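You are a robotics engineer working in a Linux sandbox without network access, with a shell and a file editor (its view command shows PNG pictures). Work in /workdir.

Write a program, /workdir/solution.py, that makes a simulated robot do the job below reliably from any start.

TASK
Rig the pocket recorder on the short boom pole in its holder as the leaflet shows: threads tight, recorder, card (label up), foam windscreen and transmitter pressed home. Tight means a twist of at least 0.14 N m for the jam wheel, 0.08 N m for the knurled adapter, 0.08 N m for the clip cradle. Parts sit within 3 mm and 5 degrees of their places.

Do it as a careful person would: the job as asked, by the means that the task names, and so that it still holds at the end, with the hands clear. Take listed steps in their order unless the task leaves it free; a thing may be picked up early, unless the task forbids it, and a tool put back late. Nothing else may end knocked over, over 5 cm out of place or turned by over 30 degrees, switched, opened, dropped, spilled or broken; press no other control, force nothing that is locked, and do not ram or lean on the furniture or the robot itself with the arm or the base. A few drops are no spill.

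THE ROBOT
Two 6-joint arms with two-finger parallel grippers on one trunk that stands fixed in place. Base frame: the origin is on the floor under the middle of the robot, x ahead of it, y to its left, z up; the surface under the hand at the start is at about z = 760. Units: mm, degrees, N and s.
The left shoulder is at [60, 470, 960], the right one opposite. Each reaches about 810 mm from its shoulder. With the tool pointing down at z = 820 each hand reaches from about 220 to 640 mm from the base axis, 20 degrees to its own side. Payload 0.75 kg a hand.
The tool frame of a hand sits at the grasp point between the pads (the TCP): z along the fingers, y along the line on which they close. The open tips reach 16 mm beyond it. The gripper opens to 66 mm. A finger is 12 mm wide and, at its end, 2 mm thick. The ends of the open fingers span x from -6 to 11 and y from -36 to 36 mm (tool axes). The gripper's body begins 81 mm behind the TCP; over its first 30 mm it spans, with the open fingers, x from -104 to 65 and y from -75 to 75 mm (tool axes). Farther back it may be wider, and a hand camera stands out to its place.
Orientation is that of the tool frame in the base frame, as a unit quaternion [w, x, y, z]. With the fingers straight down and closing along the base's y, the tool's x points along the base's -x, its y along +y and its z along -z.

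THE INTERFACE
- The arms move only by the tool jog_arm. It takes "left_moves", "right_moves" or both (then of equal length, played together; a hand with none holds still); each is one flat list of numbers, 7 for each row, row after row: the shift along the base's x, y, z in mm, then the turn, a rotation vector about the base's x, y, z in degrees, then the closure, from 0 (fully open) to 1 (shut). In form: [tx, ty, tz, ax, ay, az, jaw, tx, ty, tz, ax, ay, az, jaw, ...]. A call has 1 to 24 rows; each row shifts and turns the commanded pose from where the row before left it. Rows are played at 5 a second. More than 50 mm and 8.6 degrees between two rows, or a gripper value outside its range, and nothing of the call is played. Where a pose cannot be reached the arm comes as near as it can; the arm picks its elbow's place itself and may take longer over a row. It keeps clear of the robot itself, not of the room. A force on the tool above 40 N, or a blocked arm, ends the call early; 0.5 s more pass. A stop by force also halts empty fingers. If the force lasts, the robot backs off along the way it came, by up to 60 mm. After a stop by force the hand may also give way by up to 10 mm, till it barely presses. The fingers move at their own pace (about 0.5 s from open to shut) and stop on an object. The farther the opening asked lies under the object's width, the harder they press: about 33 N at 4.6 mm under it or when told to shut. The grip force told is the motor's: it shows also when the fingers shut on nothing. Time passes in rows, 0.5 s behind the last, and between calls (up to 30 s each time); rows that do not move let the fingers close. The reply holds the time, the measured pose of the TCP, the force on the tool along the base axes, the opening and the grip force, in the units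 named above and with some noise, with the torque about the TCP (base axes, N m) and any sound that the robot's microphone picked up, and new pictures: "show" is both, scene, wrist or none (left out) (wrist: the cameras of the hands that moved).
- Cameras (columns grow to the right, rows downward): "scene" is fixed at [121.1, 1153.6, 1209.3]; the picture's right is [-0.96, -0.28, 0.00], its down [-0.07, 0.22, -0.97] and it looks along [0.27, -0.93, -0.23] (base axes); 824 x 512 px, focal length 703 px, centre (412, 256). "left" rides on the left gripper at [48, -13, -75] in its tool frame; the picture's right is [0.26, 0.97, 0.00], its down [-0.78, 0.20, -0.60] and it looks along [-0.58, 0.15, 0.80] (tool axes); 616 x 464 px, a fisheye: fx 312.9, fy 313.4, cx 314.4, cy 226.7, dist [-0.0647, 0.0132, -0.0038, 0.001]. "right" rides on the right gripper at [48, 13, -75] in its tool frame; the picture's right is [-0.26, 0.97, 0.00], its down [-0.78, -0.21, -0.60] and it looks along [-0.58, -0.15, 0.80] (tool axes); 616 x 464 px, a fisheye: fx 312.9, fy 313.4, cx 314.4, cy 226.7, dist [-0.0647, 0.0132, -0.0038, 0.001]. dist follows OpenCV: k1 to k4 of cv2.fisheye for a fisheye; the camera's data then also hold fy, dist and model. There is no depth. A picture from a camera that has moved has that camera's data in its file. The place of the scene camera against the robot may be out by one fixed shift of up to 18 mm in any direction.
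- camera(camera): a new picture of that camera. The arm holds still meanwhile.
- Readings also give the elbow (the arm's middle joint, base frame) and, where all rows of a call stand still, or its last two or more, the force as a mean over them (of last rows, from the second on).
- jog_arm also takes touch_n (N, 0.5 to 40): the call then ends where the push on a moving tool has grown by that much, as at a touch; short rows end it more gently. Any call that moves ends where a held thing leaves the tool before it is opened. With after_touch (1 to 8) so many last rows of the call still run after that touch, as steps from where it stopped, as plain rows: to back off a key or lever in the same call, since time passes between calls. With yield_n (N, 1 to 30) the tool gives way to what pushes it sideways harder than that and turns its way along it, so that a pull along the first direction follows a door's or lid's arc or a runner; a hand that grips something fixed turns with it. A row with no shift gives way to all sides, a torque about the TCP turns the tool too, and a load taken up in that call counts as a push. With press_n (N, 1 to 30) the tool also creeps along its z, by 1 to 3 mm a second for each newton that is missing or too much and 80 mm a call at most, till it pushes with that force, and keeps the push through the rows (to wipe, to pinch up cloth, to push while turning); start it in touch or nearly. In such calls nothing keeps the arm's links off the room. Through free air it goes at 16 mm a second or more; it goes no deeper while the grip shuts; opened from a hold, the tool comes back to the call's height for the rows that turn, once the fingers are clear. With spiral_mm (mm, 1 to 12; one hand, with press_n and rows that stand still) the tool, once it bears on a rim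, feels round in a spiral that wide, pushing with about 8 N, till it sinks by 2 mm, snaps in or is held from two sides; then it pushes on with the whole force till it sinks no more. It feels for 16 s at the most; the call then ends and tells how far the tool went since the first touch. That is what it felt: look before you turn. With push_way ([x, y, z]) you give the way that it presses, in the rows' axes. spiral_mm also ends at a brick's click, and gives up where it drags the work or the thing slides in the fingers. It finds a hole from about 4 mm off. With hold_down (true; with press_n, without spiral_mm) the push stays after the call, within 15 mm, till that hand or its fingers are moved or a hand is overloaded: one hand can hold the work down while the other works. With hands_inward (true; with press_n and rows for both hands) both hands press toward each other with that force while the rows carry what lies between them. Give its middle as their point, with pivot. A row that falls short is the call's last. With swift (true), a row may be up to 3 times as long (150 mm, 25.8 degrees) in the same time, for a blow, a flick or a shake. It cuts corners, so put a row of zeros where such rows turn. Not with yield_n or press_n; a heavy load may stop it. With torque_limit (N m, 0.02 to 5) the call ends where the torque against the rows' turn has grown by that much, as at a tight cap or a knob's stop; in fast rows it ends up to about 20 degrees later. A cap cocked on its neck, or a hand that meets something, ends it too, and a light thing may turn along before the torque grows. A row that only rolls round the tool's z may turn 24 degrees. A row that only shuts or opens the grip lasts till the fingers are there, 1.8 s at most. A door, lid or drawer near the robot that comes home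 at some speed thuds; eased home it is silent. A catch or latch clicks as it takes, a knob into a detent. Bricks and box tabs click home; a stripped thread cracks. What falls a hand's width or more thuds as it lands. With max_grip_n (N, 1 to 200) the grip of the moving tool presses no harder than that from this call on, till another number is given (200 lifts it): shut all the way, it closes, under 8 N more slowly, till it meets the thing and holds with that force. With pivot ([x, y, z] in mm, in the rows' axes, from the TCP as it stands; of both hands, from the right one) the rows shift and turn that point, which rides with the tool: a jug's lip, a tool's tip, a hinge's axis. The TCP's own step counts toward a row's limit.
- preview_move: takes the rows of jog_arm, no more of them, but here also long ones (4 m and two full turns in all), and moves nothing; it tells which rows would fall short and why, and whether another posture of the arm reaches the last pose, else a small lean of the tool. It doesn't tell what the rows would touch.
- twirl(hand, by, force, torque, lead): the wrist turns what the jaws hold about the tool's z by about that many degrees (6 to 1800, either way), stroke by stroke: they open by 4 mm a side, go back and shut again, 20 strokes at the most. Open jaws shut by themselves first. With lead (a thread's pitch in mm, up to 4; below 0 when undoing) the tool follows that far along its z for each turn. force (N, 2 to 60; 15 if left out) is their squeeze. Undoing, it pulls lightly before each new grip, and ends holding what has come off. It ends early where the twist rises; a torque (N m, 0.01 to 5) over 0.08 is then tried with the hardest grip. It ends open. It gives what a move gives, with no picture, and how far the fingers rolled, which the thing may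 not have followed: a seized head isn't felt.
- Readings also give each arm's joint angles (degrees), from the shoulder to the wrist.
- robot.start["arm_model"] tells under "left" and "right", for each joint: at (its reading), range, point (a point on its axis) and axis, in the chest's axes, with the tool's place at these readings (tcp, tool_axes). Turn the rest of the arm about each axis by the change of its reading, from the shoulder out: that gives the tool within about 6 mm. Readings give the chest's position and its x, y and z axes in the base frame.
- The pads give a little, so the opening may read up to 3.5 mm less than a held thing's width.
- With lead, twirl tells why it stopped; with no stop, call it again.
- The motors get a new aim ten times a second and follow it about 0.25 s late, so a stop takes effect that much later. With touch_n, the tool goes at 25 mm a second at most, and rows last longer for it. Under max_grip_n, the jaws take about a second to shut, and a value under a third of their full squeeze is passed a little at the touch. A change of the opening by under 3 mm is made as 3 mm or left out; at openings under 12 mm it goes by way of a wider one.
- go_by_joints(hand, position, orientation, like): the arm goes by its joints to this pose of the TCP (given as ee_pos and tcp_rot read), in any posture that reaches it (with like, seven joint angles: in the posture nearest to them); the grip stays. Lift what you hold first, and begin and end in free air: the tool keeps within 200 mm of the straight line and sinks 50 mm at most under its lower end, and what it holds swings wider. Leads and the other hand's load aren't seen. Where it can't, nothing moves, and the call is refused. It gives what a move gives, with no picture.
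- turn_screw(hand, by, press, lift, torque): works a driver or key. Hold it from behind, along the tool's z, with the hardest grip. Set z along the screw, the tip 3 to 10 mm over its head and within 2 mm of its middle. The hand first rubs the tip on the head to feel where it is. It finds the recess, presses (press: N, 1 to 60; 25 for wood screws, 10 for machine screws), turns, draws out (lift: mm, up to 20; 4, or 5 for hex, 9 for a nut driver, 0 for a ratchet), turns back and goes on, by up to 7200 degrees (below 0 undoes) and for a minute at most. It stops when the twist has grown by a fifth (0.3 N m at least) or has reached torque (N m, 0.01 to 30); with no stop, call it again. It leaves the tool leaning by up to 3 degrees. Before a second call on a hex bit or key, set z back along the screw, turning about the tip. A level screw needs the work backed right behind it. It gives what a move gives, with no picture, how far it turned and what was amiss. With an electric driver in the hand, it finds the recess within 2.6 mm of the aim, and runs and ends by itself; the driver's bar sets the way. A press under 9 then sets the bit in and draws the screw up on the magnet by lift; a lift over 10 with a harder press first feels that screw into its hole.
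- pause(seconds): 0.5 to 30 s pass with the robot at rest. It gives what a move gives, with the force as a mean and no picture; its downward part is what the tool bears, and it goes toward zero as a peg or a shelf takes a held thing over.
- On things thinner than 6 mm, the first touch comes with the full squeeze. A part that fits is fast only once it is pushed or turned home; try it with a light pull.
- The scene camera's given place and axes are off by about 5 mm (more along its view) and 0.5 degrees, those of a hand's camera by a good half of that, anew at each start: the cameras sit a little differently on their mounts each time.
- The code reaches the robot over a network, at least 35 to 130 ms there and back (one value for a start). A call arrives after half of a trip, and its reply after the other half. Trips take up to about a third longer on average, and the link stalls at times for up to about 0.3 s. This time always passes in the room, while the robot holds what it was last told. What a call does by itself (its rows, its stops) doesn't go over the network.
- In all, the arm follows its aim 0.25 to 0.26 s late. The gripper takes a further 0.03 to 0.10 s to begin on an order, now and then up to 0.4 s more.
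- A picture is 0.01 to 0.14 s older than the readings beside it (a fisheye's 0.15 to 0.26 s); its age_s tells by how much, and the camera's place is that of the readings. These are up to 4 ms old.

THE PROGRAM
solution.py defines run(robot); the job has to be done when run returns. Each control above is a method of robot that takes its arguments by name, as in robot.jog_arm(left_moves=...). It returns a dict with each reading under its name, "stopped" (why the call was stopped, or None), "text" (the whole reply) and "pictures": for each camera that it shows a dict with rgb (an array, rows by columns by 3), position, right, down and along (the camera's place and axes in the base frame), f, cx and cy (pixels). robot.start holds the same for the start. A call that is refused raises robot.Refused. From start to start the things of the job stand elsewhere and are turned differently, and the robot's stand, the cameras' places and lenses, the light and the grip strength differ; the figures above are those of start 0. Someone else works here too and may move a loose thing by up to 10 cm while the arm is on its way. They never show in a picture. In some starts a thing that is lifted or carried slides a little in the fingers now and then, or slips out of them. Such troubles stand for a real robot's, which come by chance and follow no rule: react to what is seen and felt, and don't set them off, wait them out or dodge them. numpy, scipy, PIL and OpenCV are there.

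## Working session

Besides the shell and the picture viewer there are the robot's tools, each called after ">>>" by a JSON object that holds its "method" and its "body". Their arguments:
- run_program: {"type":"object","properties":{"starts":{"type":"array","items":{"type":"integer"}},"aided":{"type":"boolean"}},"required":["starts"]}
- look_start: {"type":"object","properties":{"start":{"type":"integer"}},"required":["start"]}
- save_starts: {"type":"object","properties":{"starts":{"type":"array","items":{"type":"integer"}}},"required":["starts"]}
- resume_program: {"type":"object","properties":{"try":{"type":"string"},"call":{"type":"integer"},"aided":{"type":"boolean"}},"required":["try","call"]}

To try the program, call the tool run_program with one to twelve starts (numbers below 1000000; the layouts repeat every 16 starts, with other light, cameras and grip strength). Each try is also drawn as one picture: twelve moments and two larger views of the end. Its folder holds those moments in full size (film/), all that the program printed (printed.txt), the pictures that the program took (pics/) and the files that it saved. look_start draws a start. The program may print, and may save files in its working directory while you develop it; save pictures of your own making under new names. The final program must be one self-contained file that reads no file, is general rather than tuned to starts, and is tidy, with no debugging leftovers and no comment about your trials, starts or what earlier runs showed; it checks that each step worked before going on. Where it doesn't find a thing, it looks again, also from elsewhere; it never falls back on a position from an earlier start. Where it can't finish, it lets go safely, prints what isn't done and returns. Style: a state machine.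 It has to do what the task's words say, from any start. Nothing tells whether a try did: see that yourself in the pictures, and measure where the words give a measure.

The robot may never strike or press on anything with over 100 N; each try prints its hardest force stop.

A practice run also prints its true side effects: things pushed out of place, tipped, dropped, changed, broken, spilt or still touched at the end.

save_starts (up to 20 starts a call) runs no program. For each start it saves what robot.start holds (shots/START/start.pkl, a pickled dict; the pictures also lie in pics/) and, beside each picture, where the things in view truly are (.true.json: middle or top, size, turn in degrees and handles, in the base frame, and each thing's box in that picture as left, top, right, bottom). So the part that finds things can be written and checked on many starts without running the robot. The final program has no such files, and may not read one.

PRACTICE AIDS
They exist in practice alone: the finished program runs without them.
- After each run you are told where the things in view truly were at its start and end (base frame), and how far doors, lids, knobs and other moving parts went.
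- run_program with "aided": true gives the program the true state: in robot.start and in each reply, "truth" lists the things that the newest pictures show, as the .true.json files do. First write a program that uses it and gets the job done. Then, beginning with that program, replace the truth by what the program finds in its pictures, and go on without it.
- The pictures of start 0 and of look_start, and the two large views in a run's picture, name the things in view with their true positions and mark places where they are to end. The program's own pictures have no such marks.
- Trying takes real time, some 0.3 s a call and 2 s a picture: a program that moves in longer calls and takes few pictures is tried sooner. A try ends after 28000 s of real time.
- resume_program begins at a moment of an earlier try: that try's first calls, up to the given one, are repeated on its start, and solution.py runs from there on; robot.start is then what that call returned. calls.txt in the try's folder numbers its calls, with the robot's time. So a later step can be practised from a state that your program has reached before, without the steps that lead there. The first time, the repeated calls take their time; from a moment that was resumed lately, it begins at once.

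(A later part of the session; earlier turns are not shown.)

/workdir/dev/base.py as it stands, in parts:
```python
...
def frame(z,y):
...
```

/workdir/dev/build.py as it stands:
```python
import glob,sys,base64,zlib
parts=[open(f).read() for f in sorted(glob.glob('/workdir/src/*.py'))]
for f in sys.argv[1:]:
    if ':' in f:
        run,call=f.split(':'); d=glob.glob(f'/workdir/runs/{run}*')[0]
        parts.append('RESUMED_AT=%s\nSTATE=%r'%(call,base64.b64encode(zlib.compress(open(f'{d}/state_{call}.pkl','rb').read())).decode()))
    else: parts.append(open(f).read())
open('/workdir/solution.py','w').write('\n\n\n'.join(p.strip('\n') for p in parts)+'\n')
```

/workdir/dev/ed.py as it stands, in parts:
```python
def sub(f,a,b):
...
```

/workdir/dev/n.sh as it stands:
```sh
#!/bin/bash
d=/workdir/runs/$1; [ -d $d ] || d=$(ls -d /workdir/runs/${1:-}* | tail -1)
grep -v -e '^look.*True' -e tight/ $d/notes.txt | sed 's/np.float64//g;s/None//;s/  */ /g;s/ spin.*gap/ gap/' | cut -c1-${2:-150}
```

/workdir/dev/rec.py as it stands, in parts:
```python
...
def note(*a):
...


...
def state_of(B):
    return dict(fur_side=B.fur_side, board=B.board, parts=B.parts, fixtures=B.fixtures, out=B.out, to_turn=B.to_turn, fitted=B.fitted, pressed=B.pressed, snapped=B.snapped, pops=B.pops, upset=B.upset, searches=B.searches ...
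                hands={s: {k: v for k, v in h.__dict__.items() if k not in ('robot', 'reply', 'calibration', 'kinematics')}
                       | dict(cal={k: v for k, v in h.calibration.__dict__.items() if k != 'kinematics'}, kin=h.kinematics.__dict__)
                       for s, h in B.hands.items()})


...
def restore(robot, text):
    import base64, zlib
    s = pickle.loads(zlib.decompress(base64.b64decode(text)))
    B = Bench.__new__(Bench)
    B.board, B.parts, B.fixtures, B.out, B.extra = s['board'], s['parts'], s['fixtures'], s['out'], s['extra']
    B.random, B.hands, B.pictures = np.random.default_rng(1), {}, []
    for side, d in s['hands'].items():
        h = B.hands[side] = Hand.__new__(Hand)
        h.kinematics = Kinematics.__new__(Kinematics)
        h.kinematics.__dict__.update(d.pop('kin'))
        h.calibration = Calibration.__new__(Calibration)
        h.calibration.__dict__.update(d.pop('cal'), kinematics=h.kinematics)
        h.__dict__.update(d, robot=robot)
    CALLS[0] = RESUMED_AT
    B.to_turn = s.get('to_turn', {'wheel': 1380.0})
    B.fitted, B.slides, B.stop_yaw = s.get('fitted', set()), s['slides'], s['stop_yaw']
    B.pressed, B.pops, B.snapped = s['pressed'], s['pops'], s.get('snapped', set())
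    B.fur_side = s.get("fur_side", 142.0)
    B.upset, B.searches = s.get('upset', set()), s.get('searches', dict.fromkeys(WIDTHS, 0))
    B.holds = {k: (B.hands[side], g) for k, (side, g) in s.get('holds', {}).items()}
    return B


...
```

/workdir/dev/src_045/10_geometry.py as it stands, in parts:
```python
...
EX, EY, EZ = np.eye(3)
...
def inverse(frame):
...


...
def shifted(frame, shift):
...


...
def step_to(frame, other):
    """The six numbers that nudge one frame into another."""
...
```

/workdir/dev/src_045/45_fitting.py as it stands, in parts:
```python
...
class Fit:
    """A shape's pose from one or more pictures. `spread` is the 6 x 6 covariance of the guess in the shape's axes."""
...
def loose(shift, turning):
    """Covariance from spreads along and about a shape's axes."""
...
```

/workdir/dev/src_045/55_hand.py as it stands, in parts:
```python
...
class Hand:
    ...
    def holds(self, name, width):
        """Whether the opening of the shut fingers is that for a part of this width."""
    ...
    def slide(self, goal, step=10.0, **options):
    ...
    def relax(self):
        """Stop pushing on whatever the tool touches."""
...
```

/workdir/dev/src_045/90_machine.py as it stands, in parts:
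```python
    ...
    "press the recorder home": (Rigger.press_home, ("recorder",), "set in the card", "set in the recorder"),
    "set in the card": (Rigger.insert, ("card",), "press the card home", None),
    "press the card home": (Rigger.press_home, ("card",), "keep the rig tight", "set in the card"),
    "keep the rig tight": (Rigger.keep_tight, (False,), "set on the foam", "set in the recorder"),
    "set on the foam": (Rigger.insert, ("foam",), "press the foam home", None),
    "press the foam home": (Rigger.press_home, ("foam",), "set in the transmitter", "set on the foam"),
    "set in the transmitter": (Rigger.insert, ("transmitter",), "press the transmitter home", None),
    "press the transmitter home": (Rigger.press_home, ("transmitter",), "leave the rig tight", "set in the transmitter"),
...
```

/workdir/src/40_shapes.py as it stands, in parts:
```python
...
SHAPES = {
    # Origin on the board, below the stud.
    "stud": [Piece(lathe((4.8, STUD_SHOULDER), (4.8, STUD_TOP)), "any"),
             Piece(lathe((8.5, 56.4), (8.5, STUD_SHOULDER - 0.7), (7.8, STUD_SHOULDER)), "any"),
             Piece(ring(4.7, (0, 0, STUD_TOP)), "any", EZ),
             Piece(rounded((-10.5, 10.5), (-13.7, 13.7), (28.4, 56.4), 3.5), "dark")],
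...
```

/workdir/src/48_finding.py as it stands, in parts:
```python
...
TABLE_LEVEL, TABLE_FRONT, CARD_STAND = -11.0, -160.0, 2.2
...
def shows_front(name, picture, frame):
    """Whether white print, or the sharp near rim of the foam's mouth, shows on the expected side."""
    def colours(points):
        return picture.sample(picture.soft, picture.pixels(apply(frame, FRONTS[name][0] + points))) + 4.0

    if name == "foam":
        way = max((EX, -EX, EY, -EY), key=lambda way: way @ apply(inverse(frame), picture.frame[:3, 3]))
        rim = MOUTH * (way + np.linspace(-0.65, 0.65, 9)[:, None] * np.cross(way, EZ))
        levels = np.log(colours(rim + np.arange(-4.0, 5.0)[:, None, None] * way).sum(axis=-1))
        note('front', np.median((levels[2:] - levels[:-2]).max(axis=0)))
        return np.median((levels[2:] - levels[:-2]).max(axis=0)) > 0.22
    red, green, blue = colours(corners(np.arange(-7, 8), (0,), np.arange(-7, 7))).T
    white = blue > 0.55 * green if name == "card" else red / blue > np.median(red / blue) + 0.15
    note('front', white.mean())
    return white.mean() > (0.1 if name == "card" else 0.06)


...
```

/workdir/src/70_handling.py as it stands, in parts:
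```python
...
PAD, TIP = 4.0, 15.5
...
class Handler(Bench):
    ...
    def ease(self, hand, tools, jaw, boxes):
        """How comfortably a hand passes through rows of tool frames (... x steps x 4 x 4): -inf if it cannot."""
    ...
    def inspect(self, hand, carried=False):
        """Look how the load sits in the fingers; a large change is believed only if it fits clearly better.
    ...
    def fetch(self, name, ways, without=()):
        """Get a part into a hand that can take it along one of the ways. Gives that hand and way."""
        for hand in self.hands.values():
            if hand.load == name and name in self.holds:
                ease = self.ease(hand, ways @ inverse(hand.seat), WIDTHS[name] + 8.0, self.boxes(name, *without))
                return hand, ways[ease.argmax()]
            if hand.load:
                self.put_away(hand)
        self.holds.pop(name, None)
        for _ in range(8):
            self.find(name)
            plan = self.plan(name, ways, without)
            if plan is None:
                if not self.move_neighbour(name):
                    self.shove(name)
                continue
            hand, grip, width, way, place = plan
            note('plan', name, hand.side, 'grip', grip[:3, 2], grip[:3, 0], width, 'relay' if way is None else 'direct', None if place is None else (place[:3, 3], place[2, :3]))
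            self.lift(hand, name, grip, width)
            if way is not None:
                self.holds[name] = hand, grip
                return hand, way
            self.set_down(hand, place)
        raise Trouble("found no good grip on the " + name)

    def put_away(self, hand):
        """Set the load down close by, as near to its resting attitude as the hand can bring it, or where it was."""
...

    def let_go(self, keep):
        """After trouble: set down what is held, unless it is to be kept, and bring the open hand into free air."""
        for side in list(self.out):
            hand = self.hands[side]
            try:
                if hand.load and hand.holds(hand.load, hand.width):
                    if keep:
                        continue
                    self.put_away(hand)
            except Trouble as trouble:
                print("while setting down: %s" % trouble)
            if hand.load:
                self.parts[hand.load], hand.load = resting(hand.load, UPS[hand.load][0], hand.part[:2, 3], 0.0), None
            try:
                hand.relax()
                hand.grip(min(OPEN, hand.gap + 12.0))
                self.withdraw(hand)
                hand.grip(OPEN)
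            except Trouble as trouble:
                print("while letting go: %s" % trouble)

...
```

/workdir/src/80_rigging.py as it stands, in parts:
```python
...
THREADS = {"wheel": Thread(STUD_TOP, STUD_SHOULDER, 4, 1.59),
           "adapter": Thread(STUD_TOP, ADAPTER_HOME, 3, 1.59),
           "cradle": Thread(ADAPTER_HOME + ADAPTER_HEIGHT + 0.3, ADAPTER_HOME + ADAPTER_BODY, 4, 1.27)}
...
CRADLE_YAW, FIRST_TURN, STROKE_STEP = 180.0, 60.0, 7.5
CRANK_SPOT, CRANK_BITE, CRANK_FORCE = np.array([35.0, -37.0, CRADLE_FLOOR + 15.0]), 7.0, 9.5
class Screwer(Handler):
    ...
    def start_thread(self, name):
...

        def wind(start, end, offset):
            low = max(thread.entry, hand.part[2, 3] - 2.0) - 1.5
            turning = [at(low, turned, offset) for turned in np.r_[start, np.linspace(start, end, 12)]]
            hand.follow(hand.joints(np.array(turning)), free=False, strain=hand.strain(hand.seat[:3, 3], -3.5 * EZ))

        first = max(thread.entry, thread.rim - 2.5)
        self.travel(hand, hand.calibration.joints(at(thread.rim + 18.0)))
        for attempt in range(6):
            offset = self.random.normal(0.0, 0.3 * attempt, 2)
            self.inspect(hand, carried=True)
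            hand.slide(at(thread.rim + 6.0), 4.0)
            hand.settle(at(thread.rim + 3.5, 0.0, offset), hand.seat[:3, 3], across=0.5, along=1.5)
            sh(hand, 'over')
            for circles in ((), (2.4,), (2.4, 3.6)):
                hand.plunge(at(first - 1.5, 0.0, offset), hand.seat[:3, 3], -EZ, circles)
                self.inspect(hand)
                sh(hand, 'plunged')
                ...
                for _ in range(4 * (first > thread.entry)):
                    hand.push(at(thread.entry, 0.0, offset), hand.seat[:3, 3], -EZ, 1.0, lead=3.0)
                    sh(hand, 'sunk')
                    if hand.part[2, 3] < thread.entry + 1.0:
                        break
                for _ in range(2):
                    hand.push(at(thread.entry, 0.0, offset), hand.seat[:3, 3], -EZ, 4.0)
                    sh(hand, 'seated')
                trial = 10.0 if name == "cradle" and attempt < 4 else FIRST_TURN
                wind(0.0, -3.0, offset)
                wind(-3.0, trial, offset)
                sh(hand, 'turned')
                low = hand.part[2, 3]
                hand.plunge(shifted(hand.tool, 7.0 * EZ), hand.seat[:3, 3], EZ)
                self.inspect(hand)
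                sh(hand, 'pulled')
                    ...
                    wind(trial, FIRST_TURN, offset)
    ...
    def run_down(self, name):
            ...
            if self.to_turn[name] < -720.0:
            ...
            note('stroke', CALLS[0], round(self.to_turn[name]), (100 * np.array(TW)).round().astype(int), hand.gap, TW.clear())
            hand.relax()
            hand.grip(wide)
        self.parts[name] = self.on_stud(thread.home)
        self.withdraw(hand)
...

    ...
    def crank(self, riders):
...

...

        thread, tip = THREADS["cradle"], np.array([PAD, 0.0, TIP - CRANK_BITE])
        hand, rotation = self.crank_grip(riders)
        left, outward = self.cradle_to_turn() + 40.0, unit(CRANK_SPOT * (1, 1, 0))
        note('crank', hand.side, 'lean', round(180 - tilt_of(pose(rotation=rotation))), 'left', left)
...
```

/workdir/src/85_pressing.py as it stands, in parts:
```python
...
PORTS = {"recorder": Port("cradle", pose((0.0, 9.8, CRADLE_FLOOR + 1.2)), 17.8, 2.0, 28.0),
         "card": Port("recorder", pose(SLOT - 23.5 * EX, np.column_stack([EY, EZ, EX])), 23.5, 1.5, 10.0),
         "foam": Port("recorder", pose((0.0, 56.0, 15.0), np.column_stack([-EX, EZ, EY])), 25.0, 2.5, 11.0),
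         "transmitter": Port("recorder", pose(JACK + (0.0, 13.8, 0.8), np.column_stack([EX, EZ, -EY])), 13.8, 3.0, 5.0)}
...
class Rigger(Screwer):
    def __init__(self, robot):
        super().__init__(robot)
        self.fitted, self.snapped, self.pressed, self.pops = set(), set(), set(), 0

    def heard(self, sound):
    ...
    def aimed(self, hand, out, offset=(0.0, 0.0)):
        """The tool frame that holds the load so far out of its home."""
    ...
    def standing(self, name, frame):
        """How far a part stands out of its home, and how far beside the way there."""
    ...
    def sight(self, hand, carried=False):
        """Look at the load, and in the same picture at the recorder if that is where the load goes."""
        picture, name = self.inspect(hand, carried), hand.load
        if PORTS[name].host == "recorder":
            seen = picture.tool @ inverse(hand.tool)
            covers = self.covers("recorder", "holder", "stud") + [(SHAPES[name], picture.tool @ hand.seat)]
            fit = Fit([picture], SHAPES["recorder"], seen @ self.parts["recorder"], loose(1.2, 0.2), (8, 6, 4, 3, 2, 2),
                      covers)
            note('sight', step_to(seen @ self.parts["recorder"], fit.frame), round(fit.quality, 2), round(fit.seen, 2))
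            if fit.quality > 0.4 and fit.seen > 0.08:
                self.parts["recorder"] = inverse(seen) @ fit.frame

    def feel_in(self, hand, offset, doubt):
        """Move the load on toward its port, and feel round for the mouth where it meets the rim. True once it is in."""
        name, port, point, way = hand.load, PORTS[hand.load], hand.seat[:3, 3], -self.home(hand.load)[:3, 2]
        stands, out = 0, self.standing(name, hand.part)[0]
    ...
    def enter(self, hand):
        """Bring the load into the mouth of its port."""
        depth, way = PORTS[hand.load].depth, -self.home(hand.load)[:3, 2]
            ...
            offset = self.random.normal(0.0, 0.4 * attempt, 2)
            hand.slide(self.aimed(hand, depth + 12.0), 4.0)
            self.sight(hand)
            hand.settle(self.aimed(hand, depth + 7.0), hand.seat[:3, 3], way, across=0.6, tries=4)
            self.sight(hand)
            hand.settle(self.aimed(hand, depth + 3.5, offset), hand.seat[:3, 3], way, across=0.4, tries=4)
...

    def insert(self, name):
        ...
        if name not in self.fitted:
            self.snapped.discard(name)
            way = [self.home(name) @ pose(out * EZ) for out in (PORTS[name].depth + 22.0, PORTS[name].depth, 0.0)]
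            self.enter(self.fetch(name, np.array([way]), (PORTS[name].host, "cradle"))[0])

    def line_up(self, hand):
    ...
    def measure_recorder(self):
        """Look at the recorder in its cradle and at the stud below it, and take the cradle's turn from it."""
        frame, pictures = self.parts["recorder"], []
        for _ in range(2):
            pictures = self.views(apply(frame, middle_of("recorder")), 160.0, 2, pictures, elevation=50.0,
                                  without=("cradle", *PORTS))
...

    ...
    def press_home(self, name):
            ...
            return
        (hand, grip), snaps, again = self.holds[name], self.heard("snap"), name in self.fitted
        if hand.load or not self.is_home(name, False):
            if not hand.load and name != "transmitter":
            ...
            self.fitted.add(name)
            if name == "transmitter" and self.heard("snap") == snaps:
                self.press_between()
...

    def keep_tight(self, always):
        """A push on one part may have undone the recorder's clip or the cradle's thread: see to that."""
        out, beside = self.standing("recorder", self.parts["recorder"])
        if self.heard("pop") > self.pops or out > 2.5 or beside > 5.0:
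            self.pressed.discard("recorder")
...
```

```bash
cd /workdir/dev; for s in 48 49 50 51 52 53 54 55 56 57; do echo "== $s"; ./n.sh 052_start$s 170 | grep -E "^(find card|refit card|inspect card)" | head -4; done; grep -n "def squared_up" -A22 ../src/48_finding.py; grep -n "CARD_STAND" ../src/*.py;  grep -n '"card"' ../src/40_shapes.py
```

```text
== 48
find card 239 (array([ -75.5, -281. , 2.1]), array([-0., 0., 1.]), 0.58, 'TRUTH [-0.4 -1. 0.1] tilt 0/0')
refit card [-0.4 -0.1 -0. 0.2 -0. -0.1] 0.67 1.0 TRUTH [-0.3 -1.4 0.1] tilt 0/0
inspect card [ 0.4 0.2 0.1 0.3 -0.2 -0. ] 0.64 0.39 0.8 TRUTH [-1.3 -1. 0.9] tilt 0/1
inspect card [-0.4 0.2 -0. 0.1 0.7 -0.1] 0.78 0.4 0.8 TRUTH [ 0.1 -0.1 1. ] tilt 89/90
== 49
find card 238 (array([ -74.5, -281.3, -1.2]), array([0., 0., 1.]), 0.56, 'TRUTH [ 0.2 -1.2 -3.2] tilt 1/0')
refit card [ 1. -0.1 0. 0.1 0.2 -2.1] 0.69 0.7 TRUTH [ 0.3 -0.2 -3.2] tilt 1/0
inspect card [ 0.4 -0.2 0.2 -0.1 0. 0.1] 0.65 0.37 0.9 TRUTH [-0.5 0.2 -2.5] tilt 1/1
inspect card [-0.3 0.1 -0.1 0.1 -0. -0.1] 0.84 0.37 0.9 TRUTH [ 3.2 -0.9 0.8] tilt 89/90
== 50
find card 240 (array([ -75.2, -281.1, 2.1]), array([ 0., -0., 1.]), 0.66, 'TRUTH [-0.3 -1.1 0.1] tilt 0/0')
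refit card [ 1.1 -0.3 0. -0.4 -0.6 0.4] 0.61 1.0 TRUTH [-0.1 -0.1 0.1] tilt 0/0
inspect card [-0.9 0.1 -0.2 -0. 0.9 0. ] 0.72 0.41 0.9 TRUTH [-0. -1.1 0.1] tilt 1/1
inspect card [-0.4 0. -0.2 -0. -0.1 -0.2] 0.91 0.42 0.9 TRUTH [ 0.8 -0.5 1.1] tilt 89/90
== 51
find card 239 (array([ -78. , -279.5, 1.6]), array([-0. , -0.1, 1. ]), 0.57, 'TRUTH [-1.9 0.4 -0.4] tilt 4/0')
refit card [-1.5 -1.8 0.1 -2.3 -0.1 1.1] 0.75 1.0 TRUTH [-0.7 -1.2 -0.4] tilt 2/0
inspect card [ 0.3 0.2 0. -0. 0.1 -0.1] 0.59 0.39 0.9 TRUTH [-1.1 -0.7 0. ] tilt 1/1
inspect card [ 0. -0. -0. -0.1 -0.1 -0.1] 0.94 0.39 0.9 TRUTH [ 0.8 -0.1 0.6] tilt 89/90
== 52
find card 240 (array([ -75.4, -281.2, 2.4]), array([0., 0., 1.]), 0.57, 'TRUTH [-0.4 -1.3 0.4] tilt 0/0')
refit card [ 1.5 -0.3 0. -0.5 -0.2 -0. ] 0.67 1.0 TRUTH [-0.2 0.1 0.4] tilt 0/0
inspect card [-0.6 0.2 -0.3 -0.1 0.4 -0. ] 0.59 0.4 1.0 TRUTH [-0.8 -0.7 0.6] tilt 1/1
inspect card [-0.3 0.1 -0.1 -0.1 -2. -0.9] 0.92 0.42 1.0 TRUTH [-0.3 0.7 0.9] tilt 90/90
== 53
find card 239 (array([ -77.1, -279.6, 2.9]), array([-0. , -0.1, 1. ]), 0.61, 'TRUTH [-1.1 -0. 0.9] tilt 3/0')
refit card [-1.5 -1.1 -0. -2.4 -0.2 0.2] 0.73 1.0 TRUTH [-0.7 -1.6 0.8] tilt 1/0
inspect card [ 0.4 0.2 -0. -0.3 0.8 -0.1] 0.69 0.43 0.9 TRUTH [-0.8 -0.4 1.1] tilt 0/0
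inspect card [-0.3 0.1 -0.1 0. 0.1 -0.1] 0.93 0.44 0.9 TRUTH [-0.2 0.6 0.7] tilt 89/90
== 54
find card 239 (array([ -75.7, -280.9, 1.9]), array([ 0., -0., 1.]), 0.63, 'TRUTH [-0.5 -0.9 -0.1] tilt 0/0')
refit card [ 1. -0.8 0. -1.4 -0.4 0. ] 0.72 1.0 TRUTH [-0.1 -0. -0.1] tilt 0/0
inspect card [-0.7 0.1 -0.2 -0.1 0.8 -0. ] 0.71 0.43 0.8 TRUTH [-0.7 -0.8 0.2] tilt 1/1
inspect card [-0.1 0. -0.1 -0.1 -0.2 -0.2] 0.93 0.44 0.8 TRUTH [0.4 0.3 1.1] tilt 89/90
== 55
find card 238 (array([ -74.8, -281.3, 2.2]), array([-0., -0., 1.]), 0.62, 'TRUTH [-0.1 -2.2 0.2] tilt 1/0')
refit card [ 1.1 -0.3 0. -0.5 -0.5 -0.9] 0.67 1.0 TRUTH [ 0.1 -1.2 0.2] tilt 1/0
inspect card [-0.9 0.1 -0.4 -0.1 0.5 0. ] 0.71 0.42 1.2 TRUTH [-0.5 -1.2 -0.4] tilt 1/2
inspect card [ 0.1 -0.1 -0.1 -0.1 -0.7 -0.2] 0.95 0.41 1.2 TRUTH [ 0.8 -0.6 0.7] tilt 89/90
== 56
find card 239 (array([ -75.9, -280.8, 2.9]), array([-0., -0., 1.]), 0.56, 'TRUTH [-0.5 -0.9 0.9] tilt 1/0')
refit card [-0.1 0.2 0. -0.2 -0.1 -0.6] 0.72 1.0 TRUTH [-0.8 -1.1 0.9] tilt 1/0
inspect card [-1.2 1.4 -0.3 2.1 1.2 -0.5] 0.95 0.35 0.7 TRUTH [-1.5 -1.4 0.6] tilt 3/1
inspect card [ 0.4 -1.2 -1.6 -2. 0.5 -0.2] 0.83 0.33 0.7 TRUTH [ 1.1 -0.2 0.2] tilt 87/88
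== 57
find card 239 (array([ -75.4, -281.2, 2.8]), array([ 0., -0., 1.]), 0.54, 'TRUTH [-0.5 -1.2 0.8] tilt 0/0')
refit card [ 1.2 -0.3 0. -0.1 -0.4 0.7] 0.6 1.0 TRUTH [-0.2 -0.1 0.9] tilt 0/0
inspect card [-1. 0.2 -0.4 -0.2 0.8 -0.1] 0.63 0.44 0.8 TRUTH [-1. -1.3 0.2] tilt 1/2
inspect card [ 0. -0. -0.1 -0.2 -0. -0.3] 0.89 0.44 0.8 TRUTH [-0.5 -0.4 0.5] tilt 90/91
98:def squared_up(name, frame):
99-    """The frame of a round part that lies on its side, rolled so that its y points up. The wheel's faces are alike."""
100-    if name == "wheel" and frame[2, 2] < -0.1:
101-        frame = flipped(name, frame, EX)
102-    if name not in ("wheel", "adapter") or abs(frame[2, 2]) > 0.7:
103-        return frame
104-    side = unit(np.cross(EZ, frame[:3, 2]))
105-    return pose(frame[:3, 3], np.column_stack([side, np.cross(frame[:3, 2], side), frame[:3, 2]]))
106-
107-
108-def inner_points(name, count=70):
109-    """Points spread through the pieces that have a part's main colour."""
110-    points = solid_points(name)
111-    cloud = np.random.default_rng(0).uniform(points.min(axis=0), points.max(axis=0), (60 * count, 3))
112-    inside = [(cloud @ piece.planes[:, :3].T + piece.planes[:, 3] < 0).all(axis=1)
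113-              for piece in SHAPES[name] if piece.facing is None and piece.tint in (None, SHAPES[name][0].tint)]
114-    return cloud[np.any(inside, axis=0)][:count]
115-
116-
117-def outer_points(name):
118-    """Points just inside the surface of those pieces, far from each other."""
119-    cloud = inner_points(name, 1500)
120-    chosen, away = [], norm(cloud - cloud.mean(axis=0))
../src/48_finding.py:4:TABLE_LEVEL, TABLE_FRONT, CARD_STAND = -11.0, -160.0, 2.2
../src/48_finding.py:87:        level = level + CARD_STAND
117:    "card": [Piece([(x, y, z) for x, z in ((-12, 0), (8, 0), (12, 4), (12, 32), (-12, 32)) for y in (-1.05, 1.05)], "yellow")],
125:WIDTHS = {"wheel": 47.0, "adapter": 18.0, "cradle": 58.4, "recorder": 52.0, "card": 2.1, "foam": 58.0,
135:    if name in ("card", "transmitter"):
```

```bash
cd /workdir/dev; sed -n 45,97p ../src/48_finding.py; sed -n 120,290p ../src/48_finding.py
```

```text
def flipped(name, frame, axis):
    """A part's frame after half a turn of its body about one of its own axes."""
    return swung(frame, apply(frame, SHAPES[name][0].points.min(axis=0) + np.ptp(SHAPES[name][0].points, axis=0) / 2),
                 180.0 * frame[:3, :3] @ axis)


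def right_way_round(name, pictures, frame, covers):
    """The ends of the transmitter are told apart by the plug, those of a lying card by its clipped corner, and the
    faces of the recorder by its keys."""
    if name == "transmitter":
        frames = [frame, flipped(name, frame, EY if abs(frame[2, 1]) > 0.7 else EX)]
        note('plug', [[round(float(plug_contrast(picture, other)), 1) for picture in pictures] for other in frames])
        return max(frames, key=lambda other: sum(min(plug_contrast(picture, other), 2.0) for picture in pictures))
    if name not in ("card", "recorder") or frame[2, 2] > 0.9:
        return frame
    frames = [flipped(name, frame, axis) for axis in (0 * EX, EX, EY, EZ)]
    if name == "card":
        not_yellow = Evidence(pictures, lambda colour: 100.0 - colour @ np.float32([1.0, -0.5, -0.5]), covers)
        note('corner', not_yellow.at(apply(np.array(frames), [CLIPPED_CORNER]))[:, 0])
        return frames[not_yellow.at(apply(np.array(frames), [CLIPPED_CORNER])).argmax()]
    fits = [Fit(pictures, SHAPES[name], other, loose(0.5, 1.0), (3, 2, 2), covers) for other in frames]
    return max(fits, key=lambda fit: (fit.quality - 0.35) * fit.count).frame


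def solid_points(name):
    return np.vstack([piece.points for piece in SHAPES[name] if piece.facing is None])


def middle_of(name):
    points = solid_points(name)
    return (points.min(axis=0) + points.max(axis=0)) / 2


def resting(name, up, places, yaws):
    """Frames of a part that lies with one of its directions up and its middle over given places."""
    axis = np.cross(up, EZ)
    rotation = turn((unit(axis) if norm(axis) > 1e-6 else EX) * math.degrees(math.acos(np.clip(up[2], -1.0, 1.0))))
    middle = rotation @ middle_of(name)
    lying = pose((-middle[0], -middle[1], -(solid_points(name) @ rotation[2]).min()), rotation)
    places = np.asarray(places, float)
    level = np.where((np.abs(places) < BOARD_HALF + 5).all(axis=-1), 0.0, TABLE_LEVEL)
    if name == "card" and up[2] > 0.9:
        level = level + CARD_STAND
    return pose(np.concatenate([places, level[..., None]], axis=-1), about(2, yaws)) @ lying


def nearest_up(name, frames):
    """Of the directions that can point up when a part is at rest, the one that most nearly does."""
    ups = np.array(FALLEN_UPS[name] + UPS[name] * (name != "card"))
    ups = np.vstack([ups, -ups])
    return ups[(frames[..., 2, :3] @ ups.T).argmax(axis=-1)]


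    chosen, away = [], norm(cloud - cloud.mean(axis=0))
    for _ in range(50):
        chosen.append(cloud[away.argmax()])
        away = np.minimum(away, norm(cloud - chosen[-1]))
    return np.array(chosen)


class Evidence:
    """How much the pictures agree that there is something of a given colour at a point."""

    def __init__(self, pictures, likeness, covers):
        self.pictures, self.layers = pictures, []
        for picture in pictures:
            known = picture.hidden.copy()
            for pieces, frame in covers:
                known |= paint(picture, pieces, frame, 3)
            self.layers.append(np.dstack([likeness(picture.soft), 1.0 - known]).astype(np.float32))

    def weighed(self, points):
        total, weights = np.zeros(points.shape[:-1]), np.zeros(points.shape[:-1])
        for picture, layer in zip(self.pictures, self.layers):
            pixels = picture.pixels(points)
            share, free = np.moveaxis(picture.sample(layer, pixels), -1, 0)
            sight = picture.frame[:3, 3] - points
            weight = free * picture.shows(pixels) * np.maximum(unit(sight)[..., 2] - 0.25, 0.0) * (250.0 / norm(sight)) ** 2
            total, weights = total + share * weight, weights + weight
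        return total, weights

    def at(self, points):
        total, weights = self.weighed(points)
        return total / (weights + 0.05)

    def level(self, height):
        return self.at(np.dstack([MAP, np.full(MAP.shape[:2], height)])).astype(np.float32)


def main_colour(name):
    tint = SHAPES[name][0].tint
    if tint == "pale":
        return lambda colour: np.maximum(tint_share(colour, tint) - 0.3, 0.0) / 0.7
    if tint == "dark":
        return lambda colour: tint_share(colour, tint) * ~(is_green(colour) | is_wood(colour))
    return lambda colour: tint_share(colour, tint)


def blackness(colour):
    return 1.0 - step_up(colour.max(axis=-1), 62.0, 100.0)


def best_views(pictures, point, count):
    """The pictures that show a point largest."""
    shown = [picture for picture in pictures if picture.shows(picture.pixels([point]))[0]]
    return sorted(shown, key=lambda picture: norm(picture.frame[:3, 3] - point))[:count]


def lying_spread(frame, shift=5.0, yaw=10.0, tilt=1.5):
    return loose_in_world(frame, (shift, shift, 0.5 + tilt / 3.0), (tilt, tilt, yaw))


def blobs(lying, evidence, region, count):
    """The places where the map shows blobs like that of some points, best first; those on the board count more."""
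    size = np.sqrt(np.prod(np.ptp(lying[:, :2], axis=0) + 4.0)) / CELL
    chart = evidence.level(lying[:, 2].mean())
    chart = cv2.GaussianBlur(chart, (0, 0), 0.25 * size) - 0.7 * cv2.GaussianBlur(chart, (0, 0), 0.9 * size)
    chart[(chart < np.maximum(cv2.dilate(chart, np.ones((5, 5), np.uint8)), 0.08)) | ~region] = 0.0
    for _ in range(count):
        cell = np.unravel_index((chart * (1.0 + ON_BOARD)).argmax(), chart.shape)
        if chart[cell] == 0.0:
            return
        chart[norm(MAP - MAP[cell]) < 0.8 * size * CELL + 8.0] = 0.0
        yield MAP[cell]


def lying_guesses(name, up, evidence, place, level):
    """The frames in which a part at rest near a place would best fill what shows of its colour."""
    inner = inner_points(name)
    steps = np.linspace(-1.0, 1.0, 5) * (2.0 + 0.15 * np.ptp(inner, axis=0).max())
    yaws = np.arange(0.0, 360.0, 15.0)
    frames = shifted(resting(name, up, (place + corners(steps, steps, (0,))[:, :2])[None], yaws[:, None]), level * EZ)
    scores = evidence.at(apply(frames.reshape(-1, 4, 4), inner)).mean(axis=1).reshape(frames.shape[:2])
    tops, guesses = scores.max(axis=1), []
    while len(guesses) < 4 and tops.max() > max(0.25, 0.8 * scores.max()):
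        index = tops.argmax()
        tops[np.abs(wrap(yaws - yaws[index])) < 50.0] = 0.0
        guesses.append(frames[index, scores[index].argmax()])
    return guesses


def leaning_guesses(name, evidence, place, level):
    """The same for a part in any attitude: many random frames climb to their best fill."""
    def scored(middles, turns):
        cloud = middles[:, None] + (points - middle_of(name)) @ np.swapaxes(turns, 1, 2)
        floor = np.where((np.abs(cloud[..., :2]) < BOARD_HALF).all(axis=2), 0.0, TABLE_LEVEL)
        return evidence.at(cloud).mean(axis=1) - 0.01 * np.maximum(floor - cloud[..., 2], 0.0).max(axis=1)

    random, points = np.random.default_rng(0), outer_points(name)
    size = np.ptp(points, axis=0).max()
    turns = Rotation.from_quat(random.normal(size=(6000, 4))).as_matrix()
    middles = np.c_[place + random.normal(0.0, 0.12 * size, (6000, 2)), level + random.uniform(-5.0, 15.0 + 0.5 * size, 6000)]
    best = np.argsort(-scored(middles, turns))[:48]
    middles, turns = middles[best], turns[best]
    for reach in (1.0, 0.8, 0.6, 0.5, 0.4, 0.3, 0.2):
        steps = reach * random.normal(size=(48, 40, 6)) * (np.arange(40) > 0)[:, None]
        middles = (middles[:, None] + 0.05 * size * steps[..., :3]).reshape(-1, 3)
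        turns = Rotation.from_rotvec(0.2 * steps[..., 3:].reshape(-1, 3)).as_matrix() @ np.repeat(turns, 40, axis=0)
        scores = scored(middles, turns)
        best = 40 * np.arange(48) + scores.reshape(48, 40).argmax(axis=1)
        middles, turns, scores = middles[best], turns[best], scores[best]
    guesses = []
    for index in np.argsort(-scores):
        frame = pose(middles[index] - turns[index] @ middle_of(name), turns[index])
        if scores[index] > 0.3 and all(norm(step_to(other, frame)[3:]) > 15.0 for other in guesses):
            guesses.append(frame)
    return guesses[:16]


def search(name, pictures, covers, evidence, region, fallen=False, level=0.0):
    """The best fit of a part to the blobs of its colour in a region of the map, on a level over the board.
    A part that has `fallen` may lie on any side, and may lean on something."""
    def fitted(guess, tilt):
        fit = Fit(best_views(pictures, apply(guess, middle_of(name)), 4), SHAPES[name], guess,
                  lying_spread(guess, 6.0, 15.0, tilt), (14, 10, 7, 5, 3, 2, 2), covers)
        total, weights = evidence.weighed(apply(fit.frame, inner))
        filled = (total.mean() + 0.01) / (weights.mean() + 0.06)
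        fit.merit, fit.tilt = fit.quality * min(1.0, 1.5 * filled, 2.5 * fit.seen) - 0.04 * (tilt > 1.5), tilt
        return fit

    def sure():
        return any(fit.merit > BELIEVED[name] + 0.2 for fit in fits)

    inner, fits = inner_points(name), []
    for up in UPS[name] + FALLEN_UPS[name] * fallen:
        for place in blobs(apply(resting(name, up, (0.0, 0.0), 0.0), inner) + level * EZ, evidence, region, 3):
            fits += [fitted(guess, 1.5) for guess in lying_guesses(name, up, evidence, place, level)]
            if sure():
                break
    if fallen and not sure():
        lying = apply(resting(name, EY if name == "card" else UPS[name][0], (0.0, 0.0), 0.0), inner)
        for place in blobs(lying + (level + 8.0) * EZ, evidence, region, 2):
            fits += [fitted(guess, 12.0) for guess in leaning_guesses(name, evidence, place, level)]
    for fit in sorted(fits, key=lambda fit: -fit.merit)[:2]:
        if not sure():
            shifts = 0.1 * np.ptp(inner, axis=0).max() * np.vstack([0 * EX, fit.frame[:3, :3].T, -fit.frame[:3, :3].T])
            fits += [fitted(shifted(fit.frame, shift), 12.0 if fallen else 1.5) for shift in shifts]
            fits += [fitted(flipped(name, fit.frame, axis), fit.tilt) for axis in (np.eye(3) if fallen else [fit.frame[2, :3]])]
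    return max((fit for fit in fits if apply(fit.frame, middle_of(name))[0] > TABLE_FRONT),
               key=lambda fit: fit.merit, default=None)


def find_holder(pictures):
    """The holder lies along the board: match its footprint, then fit the stud."""
    chart = Evidence(pictures, main_colour("holder"), ()).level(8.0)
    plate = SHAPES["holder"][0]
    size = (np.ptp(plate.points, axis=0)[:2] / CELL).round().astype(int) | 1
    sums = [cv2.boxFilter(chart, -1, (int(size[1] + rim), int(size[0] + rim)), normalize=False) for rim in (0, 8)]
    score = (2.5 * sums[0] - 1.5 * sums[1]) * ON_BOARD
    guess = pose(np.r_[MAP[np.unravel_index(score.argmax(), score.shape)] - plate.centre[:2], 0.0])
    return Fit(pictures, SHAPES["holder"], guess, loose((6, 6, 0.3), (0.2, 0.2, 1.0)), (14, 10, 7, 5, 3, 2))


def find_blocks(pictures, covers):
    """Boxes round the wooden blocks that stand on the board."""
    chart = Evidence(pictures, lambda c: 1.0 * (c[..., 0] > c[..., 1]) * (c[..., 1] > 1.12 * c[..., 2]), covers).level(8.0)
    solid = (chart > 0.6) & (np.abs(MAP) < BOARD_HALF - 14).all(axis=2)
    count, labels = cv2.connectedComponents(solid.astype(np.uint8))
    spots = [MAP[labels == label] for label in range(1, count)]
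    return boxes_at(np.eye(4), [np.c_[np.r_[cells.min(axis=0) - 2, 0], np.r_[cells.max(axis=0) + 2, 16]]
                                for cells in spots if len(cells) > 5])
```

```bash
cd /workdir/dev; cat ed.py; for s in 48 49 50 51 52 53 54 55 56 57; do echo -n "$s: "; ./n.sh 052_start$s 170 | awk '/start the cradle/{f=1} /tighten the cradle/{f=0} f' | grep -E "^(over|turned|pulled)" | awk '{printf "%s ", substr($1,1,1)}'; echo; done; ./n.sh 052_start49 170 | sed -n 92,117p;  grep -n "def sh" -A8 rec.py x.py
```

```text
def sub(f,a,b):
    f='/workdir/src/'+f if '/' not in f else f
    import glob
    f=glob.glob(f+'*')[0]
    s=open(f).read(); assert s.count(a)>=1,(f,a); open(f,'w').write(s.replace(a,b))
48: o t p o t p o o t p 
49: o t p 
50: o t p 
51: o t p 
52: o t p 
53: o t p o t p 
54: o t p 
55: o t p 
56: o o t p 
57: o t p 
CHECKPOINT 468 start the cradle t=761
stud [75. 0.1 0.3] 0.52
find cradle 241 (array([-33.9, 256.4, 2.2]), array([-0. , 0.4, 0.9]), 0.7, 'TRUTH [-0.4 1. -0.5] tilt 20/21')
plan cradle left grip [ 0. -0.3 -0.9] [-0. 0.9 -0.3] 58.4 relay (array([-50.2, 106.7, 3.5]), array([0. , 0.4, 0.9]))
refit cradle [-0.2 0.7 1.5 0. 0.2 0.1] 0.79 0.85 TRUTH [-0.6 1.1 1.1] tilt 20/21
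take cradle [ 1. 1.1 0.2 0.1 -0.3 0.1] [ 0.8 -0.6 2.6]
inspect cradle [ 0.4 -0.1 0.2 0.8 -0.5 0. ] 0.79 0.68 57.7 TRUTH [0.3 1. 1. ] tilt 21/21
inspect cradle [-0. -0. 0.1 0.3 0.1 0. ] 0.85 0.69 57.7 TRUTH [-1.3 1.2 1.4] tilt 20/20
find cradle 239 (array([-50.5, 103.3, 2.6]), array([-0. , 0.3, 0.9]), 0.75, 'TRUTH [-1. 1. -0.] tilt 20/21')
plan cradle right grip [ 0. -0.3 -0.9] [-0. 0.9 -0.3] 58.4 direct 
refit cradle [ 0.4 0.2 0.2 0.4 -1.1 0. ] 0.79 0.86 TRUTH [-1. 0.9 0.2] tilt 20/21
take cradle [ 0.3 -0.8 -0.9 -0.1 -0.3 -0.1] [ 1.3 2.3 -2.5]
inspect cradle [ 0.4 -0.5 1.3 0.5 -0.2 -0.2] 0.83 0.68 57.7 TRUTH [-1.6 0.1 0.4] tilt 21/20
inspect cradle [-0.3 1.2 -1.2 -0.1 0.7 0.2] 0.78 0.68 57.7 TRUTH [-0.1 -0.1 0.1] tilt 0/0
over c 530 part [ 75.4 -0.2 122.6] tilt 0.4 yaw 180.0 F [ 3.2 3.3 -0.6] gap 57.7
inspect cradle [-0.1 0.1 0. -0.1 0.2 -0. ] 0.75 0.68 57.7 TRUTH [ 0.2 -0.1 1.2] tilt 0/0
plunged c 533 part [ 75.4 -0.4 117.2] tilt 0.5 yaw -179.8 F [-7.4 -5.5 2.1] gap 57.7
inspect cradle [-0. -0. -0. -0.1 0.1 0. ] 0.76 0.68 57.7 TRUTH [ 0.1 -0.1 1. ] tilt 0/0
plunged c 536 part [ 75.3 -0.4 117.2] tilt 0.5 yaw -179.6 F [-8.4 -5.1 2.4] gap 57.7
seated c 537 part [ 75.5 0. 116.9] tilt 0.2 yaw -179.8 F [5.3 2.6 9.1] gap 57.7
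seated c 538 part [ 75.3 -0.1 116.7] tilt 0.1 yaw -179.7 F [-9.9 -7. 7.1] gap 57.7
turned c 540 part [ 75.4 0.1 116.9] tilt 0.1 yaw 170.2 F [6. 4.5 5.9] gap 57.7
inspect cradle [-0.1 0.4 -0.1 -0.5 -0.1 0. ] 0.71 0.68 57.7 TRUTH [-0.6 -0.9 0.8] tilt 0/0
pulled c 543 part [ 75.2 -0.8 117.1] tilt 0.6 yaw 170.2 F [ 2.8 3.1 -9.6] gap 57.7
 TRUE clip cradle [490.0, -99.0, 907.0] 120.0 0
CHECKPOINT 548 tighten the cradle t=895
x.py:12:def sh(h, tag):
x.py-13-    note(tag, 'c', CALLS[0], 'part', (h.tool @ h.seat)[:3, 3], 'tilt %.1f' % tilt_of(h.tool @ h.seat), 'yaw %.1f' % yaw_of(h.tool @ h.seat), 'F', h.force, 'spin %.2f' % (h.moment @ h.tool[:3, 2]), 'Mz %.2f' % h.moment[2], 'gap', h.gap)
x.py-14-
x.py-15-
x.py-16-def rel(B, h, tag):
x.py-17-    note(tag, CALLS[0], step_to(B.home(h.load), h.part), 'F', h.force, h.gap)
```

```bash
cd /workdir/dev; cp -r ../src src_052; cat > e.py <<'E'
from ed import sub
sub('48','''.max(axis=0)) > 0.22''','''.max(axis=0)) > 0.45''')
sub('48','''    """The frame of a round part that lies on its side, rolled so that its y points up. The wheel's faces are alike."""
''','''    """A fitted frame put right: a standing card is in its stand, the wheel's faces are alike, and a round part that
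    lies on its side has its y up."""
    if name == "card" and frame[2, 2] > 0.9 and frame[2, 3] < 12.0:
        return shifted(frame, (CARD_STAND - frame[2, 3]) * EZ)
''')
sub('80','''        for attempt in range(6):
            offset = self.random.normal(0.0, 0.3 * attempt, 2)''','''        for attempt in range(9):
            offset = self.random.normal(0.0, min(0.3 * attempt, 1.2), 2)''')
sub('80','''attempt < 4 else FIRST_TURN
                wind(0.0, -3.0, offset)
                wind(-3.0, trial, offset)''','''attempt < 7 else FIRST_TURN
                wind(0.0, trial, offset)''')
sub('80','''        thread, tip = THREADS["cradle"], np.array([PAD, 0.0, TIP - CRANK_BITE])
''','''        thread, tip = THREADS["cradle"], np.array([PAD, 0.0, TIP - CRANK_BITE])
        self.free_hands()
''')
sub('70','''    def let_go(self, keep):''','''    def free_hands(self):
        for hand in self.hands.values():
            if hand.load:
                self.put_away(hand)

    def let_go(self, keep):''')
sub('70','''                return hand, ways[ease.argmax()]
            if hand.load:
                self.put_away(hand)
''','''                return hand, ways[ease.argmax()]
        self.free_hands()
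''')
sub('85','''        self.fitted, self.snapped, self.pressed, self.pops = set(), set(), set(), 0
''','''        self.fitted, self.snapped, self.pressed = set(), set(), set()
        self.pops, self.jostled = 0, False
''')
sub('85','''        """Look at the load, and in the same picture at the recorder if that is where the load goes."""
        picture, name = self.inspect(hand, carried), hand.load
        if PORTS[name].host == "recorder":
            seen = picture.tool @ inverse(hand.tool)
            covers = self.covers("recorder", "holder", "stud") + [(SHAPES[name], picture.tool @ hand.seat)]
            fit = Fit([picture], SHAPES["recorder"], seen @ self.parts["recorder"], loose(1.2, 0.2), (8, 6, 4, 3, 2, 2),
                      covers)
            note('sight', step_to(seen @ self.parts["recorder"], fit.frame), round(fit.quality, 2), round(fit.seen, 2))
            if fit.quality > 0.4 and fit.seen > 0.08:
                self.parts["recorder"] = inverse(seen) @ fit.frame
''','''        """Look at the load, and in the same picture at the recorder if that is where the load goes.
        False if the recorder is not made out."""
        picture, name = self.inspect(hand, carried), hand.load
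        if name == "recorder":
            return True
        seen = picture.tool @ inverse(hand.tool)
        covers = self.covers("recorder", "holder", "stud") + [(SHAPES[name], picture.tool @ hand.seat)]
        fit = Fit([picture], SHAPES["recorder"], seen @ self.parts["recorder"], loose(1.2, 0.2), (8, 6, 4, 3, 2, 2), covers)
        note('sight', step_to(seen @ self.parts["recorder"], fit.frame), round(fit.quality, 2), round(fit.seen, 2))
        if fit.quality < 0.4 or fit.seen < (0.3 if name == "foam" else 0.08):
            return False
        self.parts["recorder"] = inverse(seen) @ fit.frame
        return True
''')
sub('85','''        """Bring the load into the mouth of its port."""''','''        """Bring the load into the mouth of its port. A miss may turn the rig, so it has to be seen before another try."""''')
sub('85','''            hand.slide(self.aimed(hand, depth + 12.0), 4.0)
            self.sight(hand)
''','''            hand.slide(self.aimed(hand, depth + 12.0), 4.0)
            if not self.sight(hand) and attempt > 0:
                break
''')
sub('85','''                return
            hand.relax()
''','''                return
            self.jostled = True
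            hand.relax()
''')
sub('85','''            self.snapped.discard(name)
            way = [''','''            self.snapped.discard(name)
            self.pressed.discard(name)
            self.keep_tight(False)
            way = [''')
sub('85','''        frame, pictures = self.parts["recorder"], []
        for _ in range(2):
''','''        frame, pictures, self.jostled = self.parts["recorder"], [], False
        for _ in range(2):
''')
sub('85','''        (hand, grip), snaps, again = self.holds[name], self.heard("snap"), name in self.fitted
''','''        (hand, grip), again = self.holds[name], name in self.fitted
        if hand.load != name:
            self.free_hands()
        snaps, thuds = self.heard("snap"), self.heard("thud")
''')
sub('85','''            if name == "transmitter" and self.heard("snap") == snaps:''','''            if name == "transmitter" and (self.heard("snap"), self.heard("thud")) == (snaps, thuds):''')
sub('85','''        out, beside = self.standing("recorder", self.parts["recorder"])
        if self.heard("pop")''','''        if self.jostled:
            self.free_hands()
            (self.measure_recorder if "recorder" in self.fitted else self.tighten_cradle)()
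            self.jostled = False
        if "recorder" not in self.fitted:
            return
        out, beside = self.standing("recorder", self.parts["recorder"])
        if self.heard("pop")''')
sub('90','''(Rigger.insert, ("card",), "press the card home", None),''','''(Rigger.insert, ("card",), "press the card home", "set in the recorder"),''')
sub('90','''"keep the rig tight", "set in the card"),
    "keep the rig tight": (Rigger.keep_tight, (False,), "set on the foam", "set in the recorder"),
''','''"set on the foam", "set in the card"),
''')
sub('90','''"press the foam home", None),''','''"press the foam home", "set in the recorder"),''')
sub('90','''"press the transmitter home", None),''','''"press the transmitter home", "set in the recorder"),''')
sub('/workdir/dev/rec.py','pops=B.pops,','pops=B.pops, jostled=B.jostled,')
sub('/workdir/dev/rec.py','''    B.fur_side = s.get''','''    B.jostled = s.get('jostled', False)
    B.fur_side = s.get''')
E
python e.py; cat final.py; cat x.py | head -60
```

```text
import glob,re,ast,builtins
text='\n\n\n'.join(open(f).read().strip('\n') for f in sorted(glob.glob('/workdir/src/*.py')))+'\n'
lines=[l for l in text.split('\n') if not re.match(r'\s*(note|sh|rel|TW\.append|enter_state)\(',l) and not re.match(r'\s*if .*: note\(',l)]
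text='\n'.join(lines); tree=ast.parse(text)
open('/workdir/solution.py','w').write(text)
loads=[n.id for n in ast.walk(tree) if isinstance(n,ast.Name) and isinstance(n.ctx,ast.Load)]+[n.attr for n in ast.walk(tree) if isinstance(n,ast.Attribute) and isinstance(n.ctx,ast.Load)]
defs=set(dir(builtins))
for n in ast.walk(tree):
    if isinstance(n,(ast.FunctionDef,ast.ClassDef)):
        defs.add(n.name)
        if n.name not in loads and n.name not in('run','__init__'): print('unused',n.name)
    if isinstance(n,ast.FunctionDef):
        own={m.id for m in ast.walk(n) if isinstance(m,ast.Name) and isinstance(m.ctx,ast.Load)}
        for m in ast.walk(n):
            v=m.id if isinstance(m,ast.Name) and isinstance(m.ctx,ast.Store) else m.arg if isinstance(m,ast.arg) else None
            if v and v not in own and v not in('_','self'): print('unused local',n.name,v)
    if isinstance(n,ast.Name) and isinstance(n.ctx,ast.Store):
        defs.add(n.id)
        if n.id not in loads and n.id!='_': print('unused name',n.id)
    if isinstance(n,ast.Attribute) and isinstance(n.ctx,ast.Store) and n.attr not in loads: print('unused attr',n.attr)
    if isinstance(n,ast.arg): defs.add(n.arg)
    if isinstance(n,ast.ExceptHandler): defs.add(n.name)
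    if isinstance(n,(ast.Import,ast.ImportFrom)):
        for a in n.names:
            defs.add(a.asname or a.name)
            if (a.asname or a.name) not in loads: print('unused import',a.name)
print('undefined',{n.id for n in ast.walk(tree) if isinstance(n,ast.Name)}-defs)
print(len(lines),'lines; longest',max(map(len,lines)),'; over 125:',sum(len(l)>125 for l in lines))
def tr(robot, name, cam='right'):
    r = robot.camera(camera=cam)
    for t in r['truth']:
        if t['name'] in [NAMES.get(n, n) for n in name.split()]:
            note('   TRUE', t['name'], t['centre'], t['yaw'], t['tilt'])


NAMES = {'wheel': 'jam wheel', 'adapter': 'knurled adapter', 'cradle': 'clip cradle', 'recorder': 'pocket recorder', 'card': 'recorder card',
         'foam': 'foam windscreen', 'transmitter': 'plug-in transmitter', 'pole': 'short boom pole'}


def sh(h, tag):
    note(tag, 'c', CALLS[0], 'part', (h.tool @ h.seat)[:3, 3], 'tilt %.1f' % tilt_of(h.tool @ h.seat), 'yaw %.1f' % yaw_of(h.tool @ h.seat), 'F', h.force, 'spin %.2f' % (h.moment @ h.tool[:3, 2]), 'Mz %.2f' % h.moment[2], 'gap', h.gap)


def rel(B, h, tag):
    note(tag, CALLS[0], step_to(B.home(h.load), h.part), 'F', h.force, h.gap)
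```

```bash
cd /workdir/dev; python final.py; python build.py rec.py x.py
```

```text
unused tilt_of
unused between
unused on_level
unused attr time
undefined set()
2726 lines; longest 129 ; over 125: 6
```

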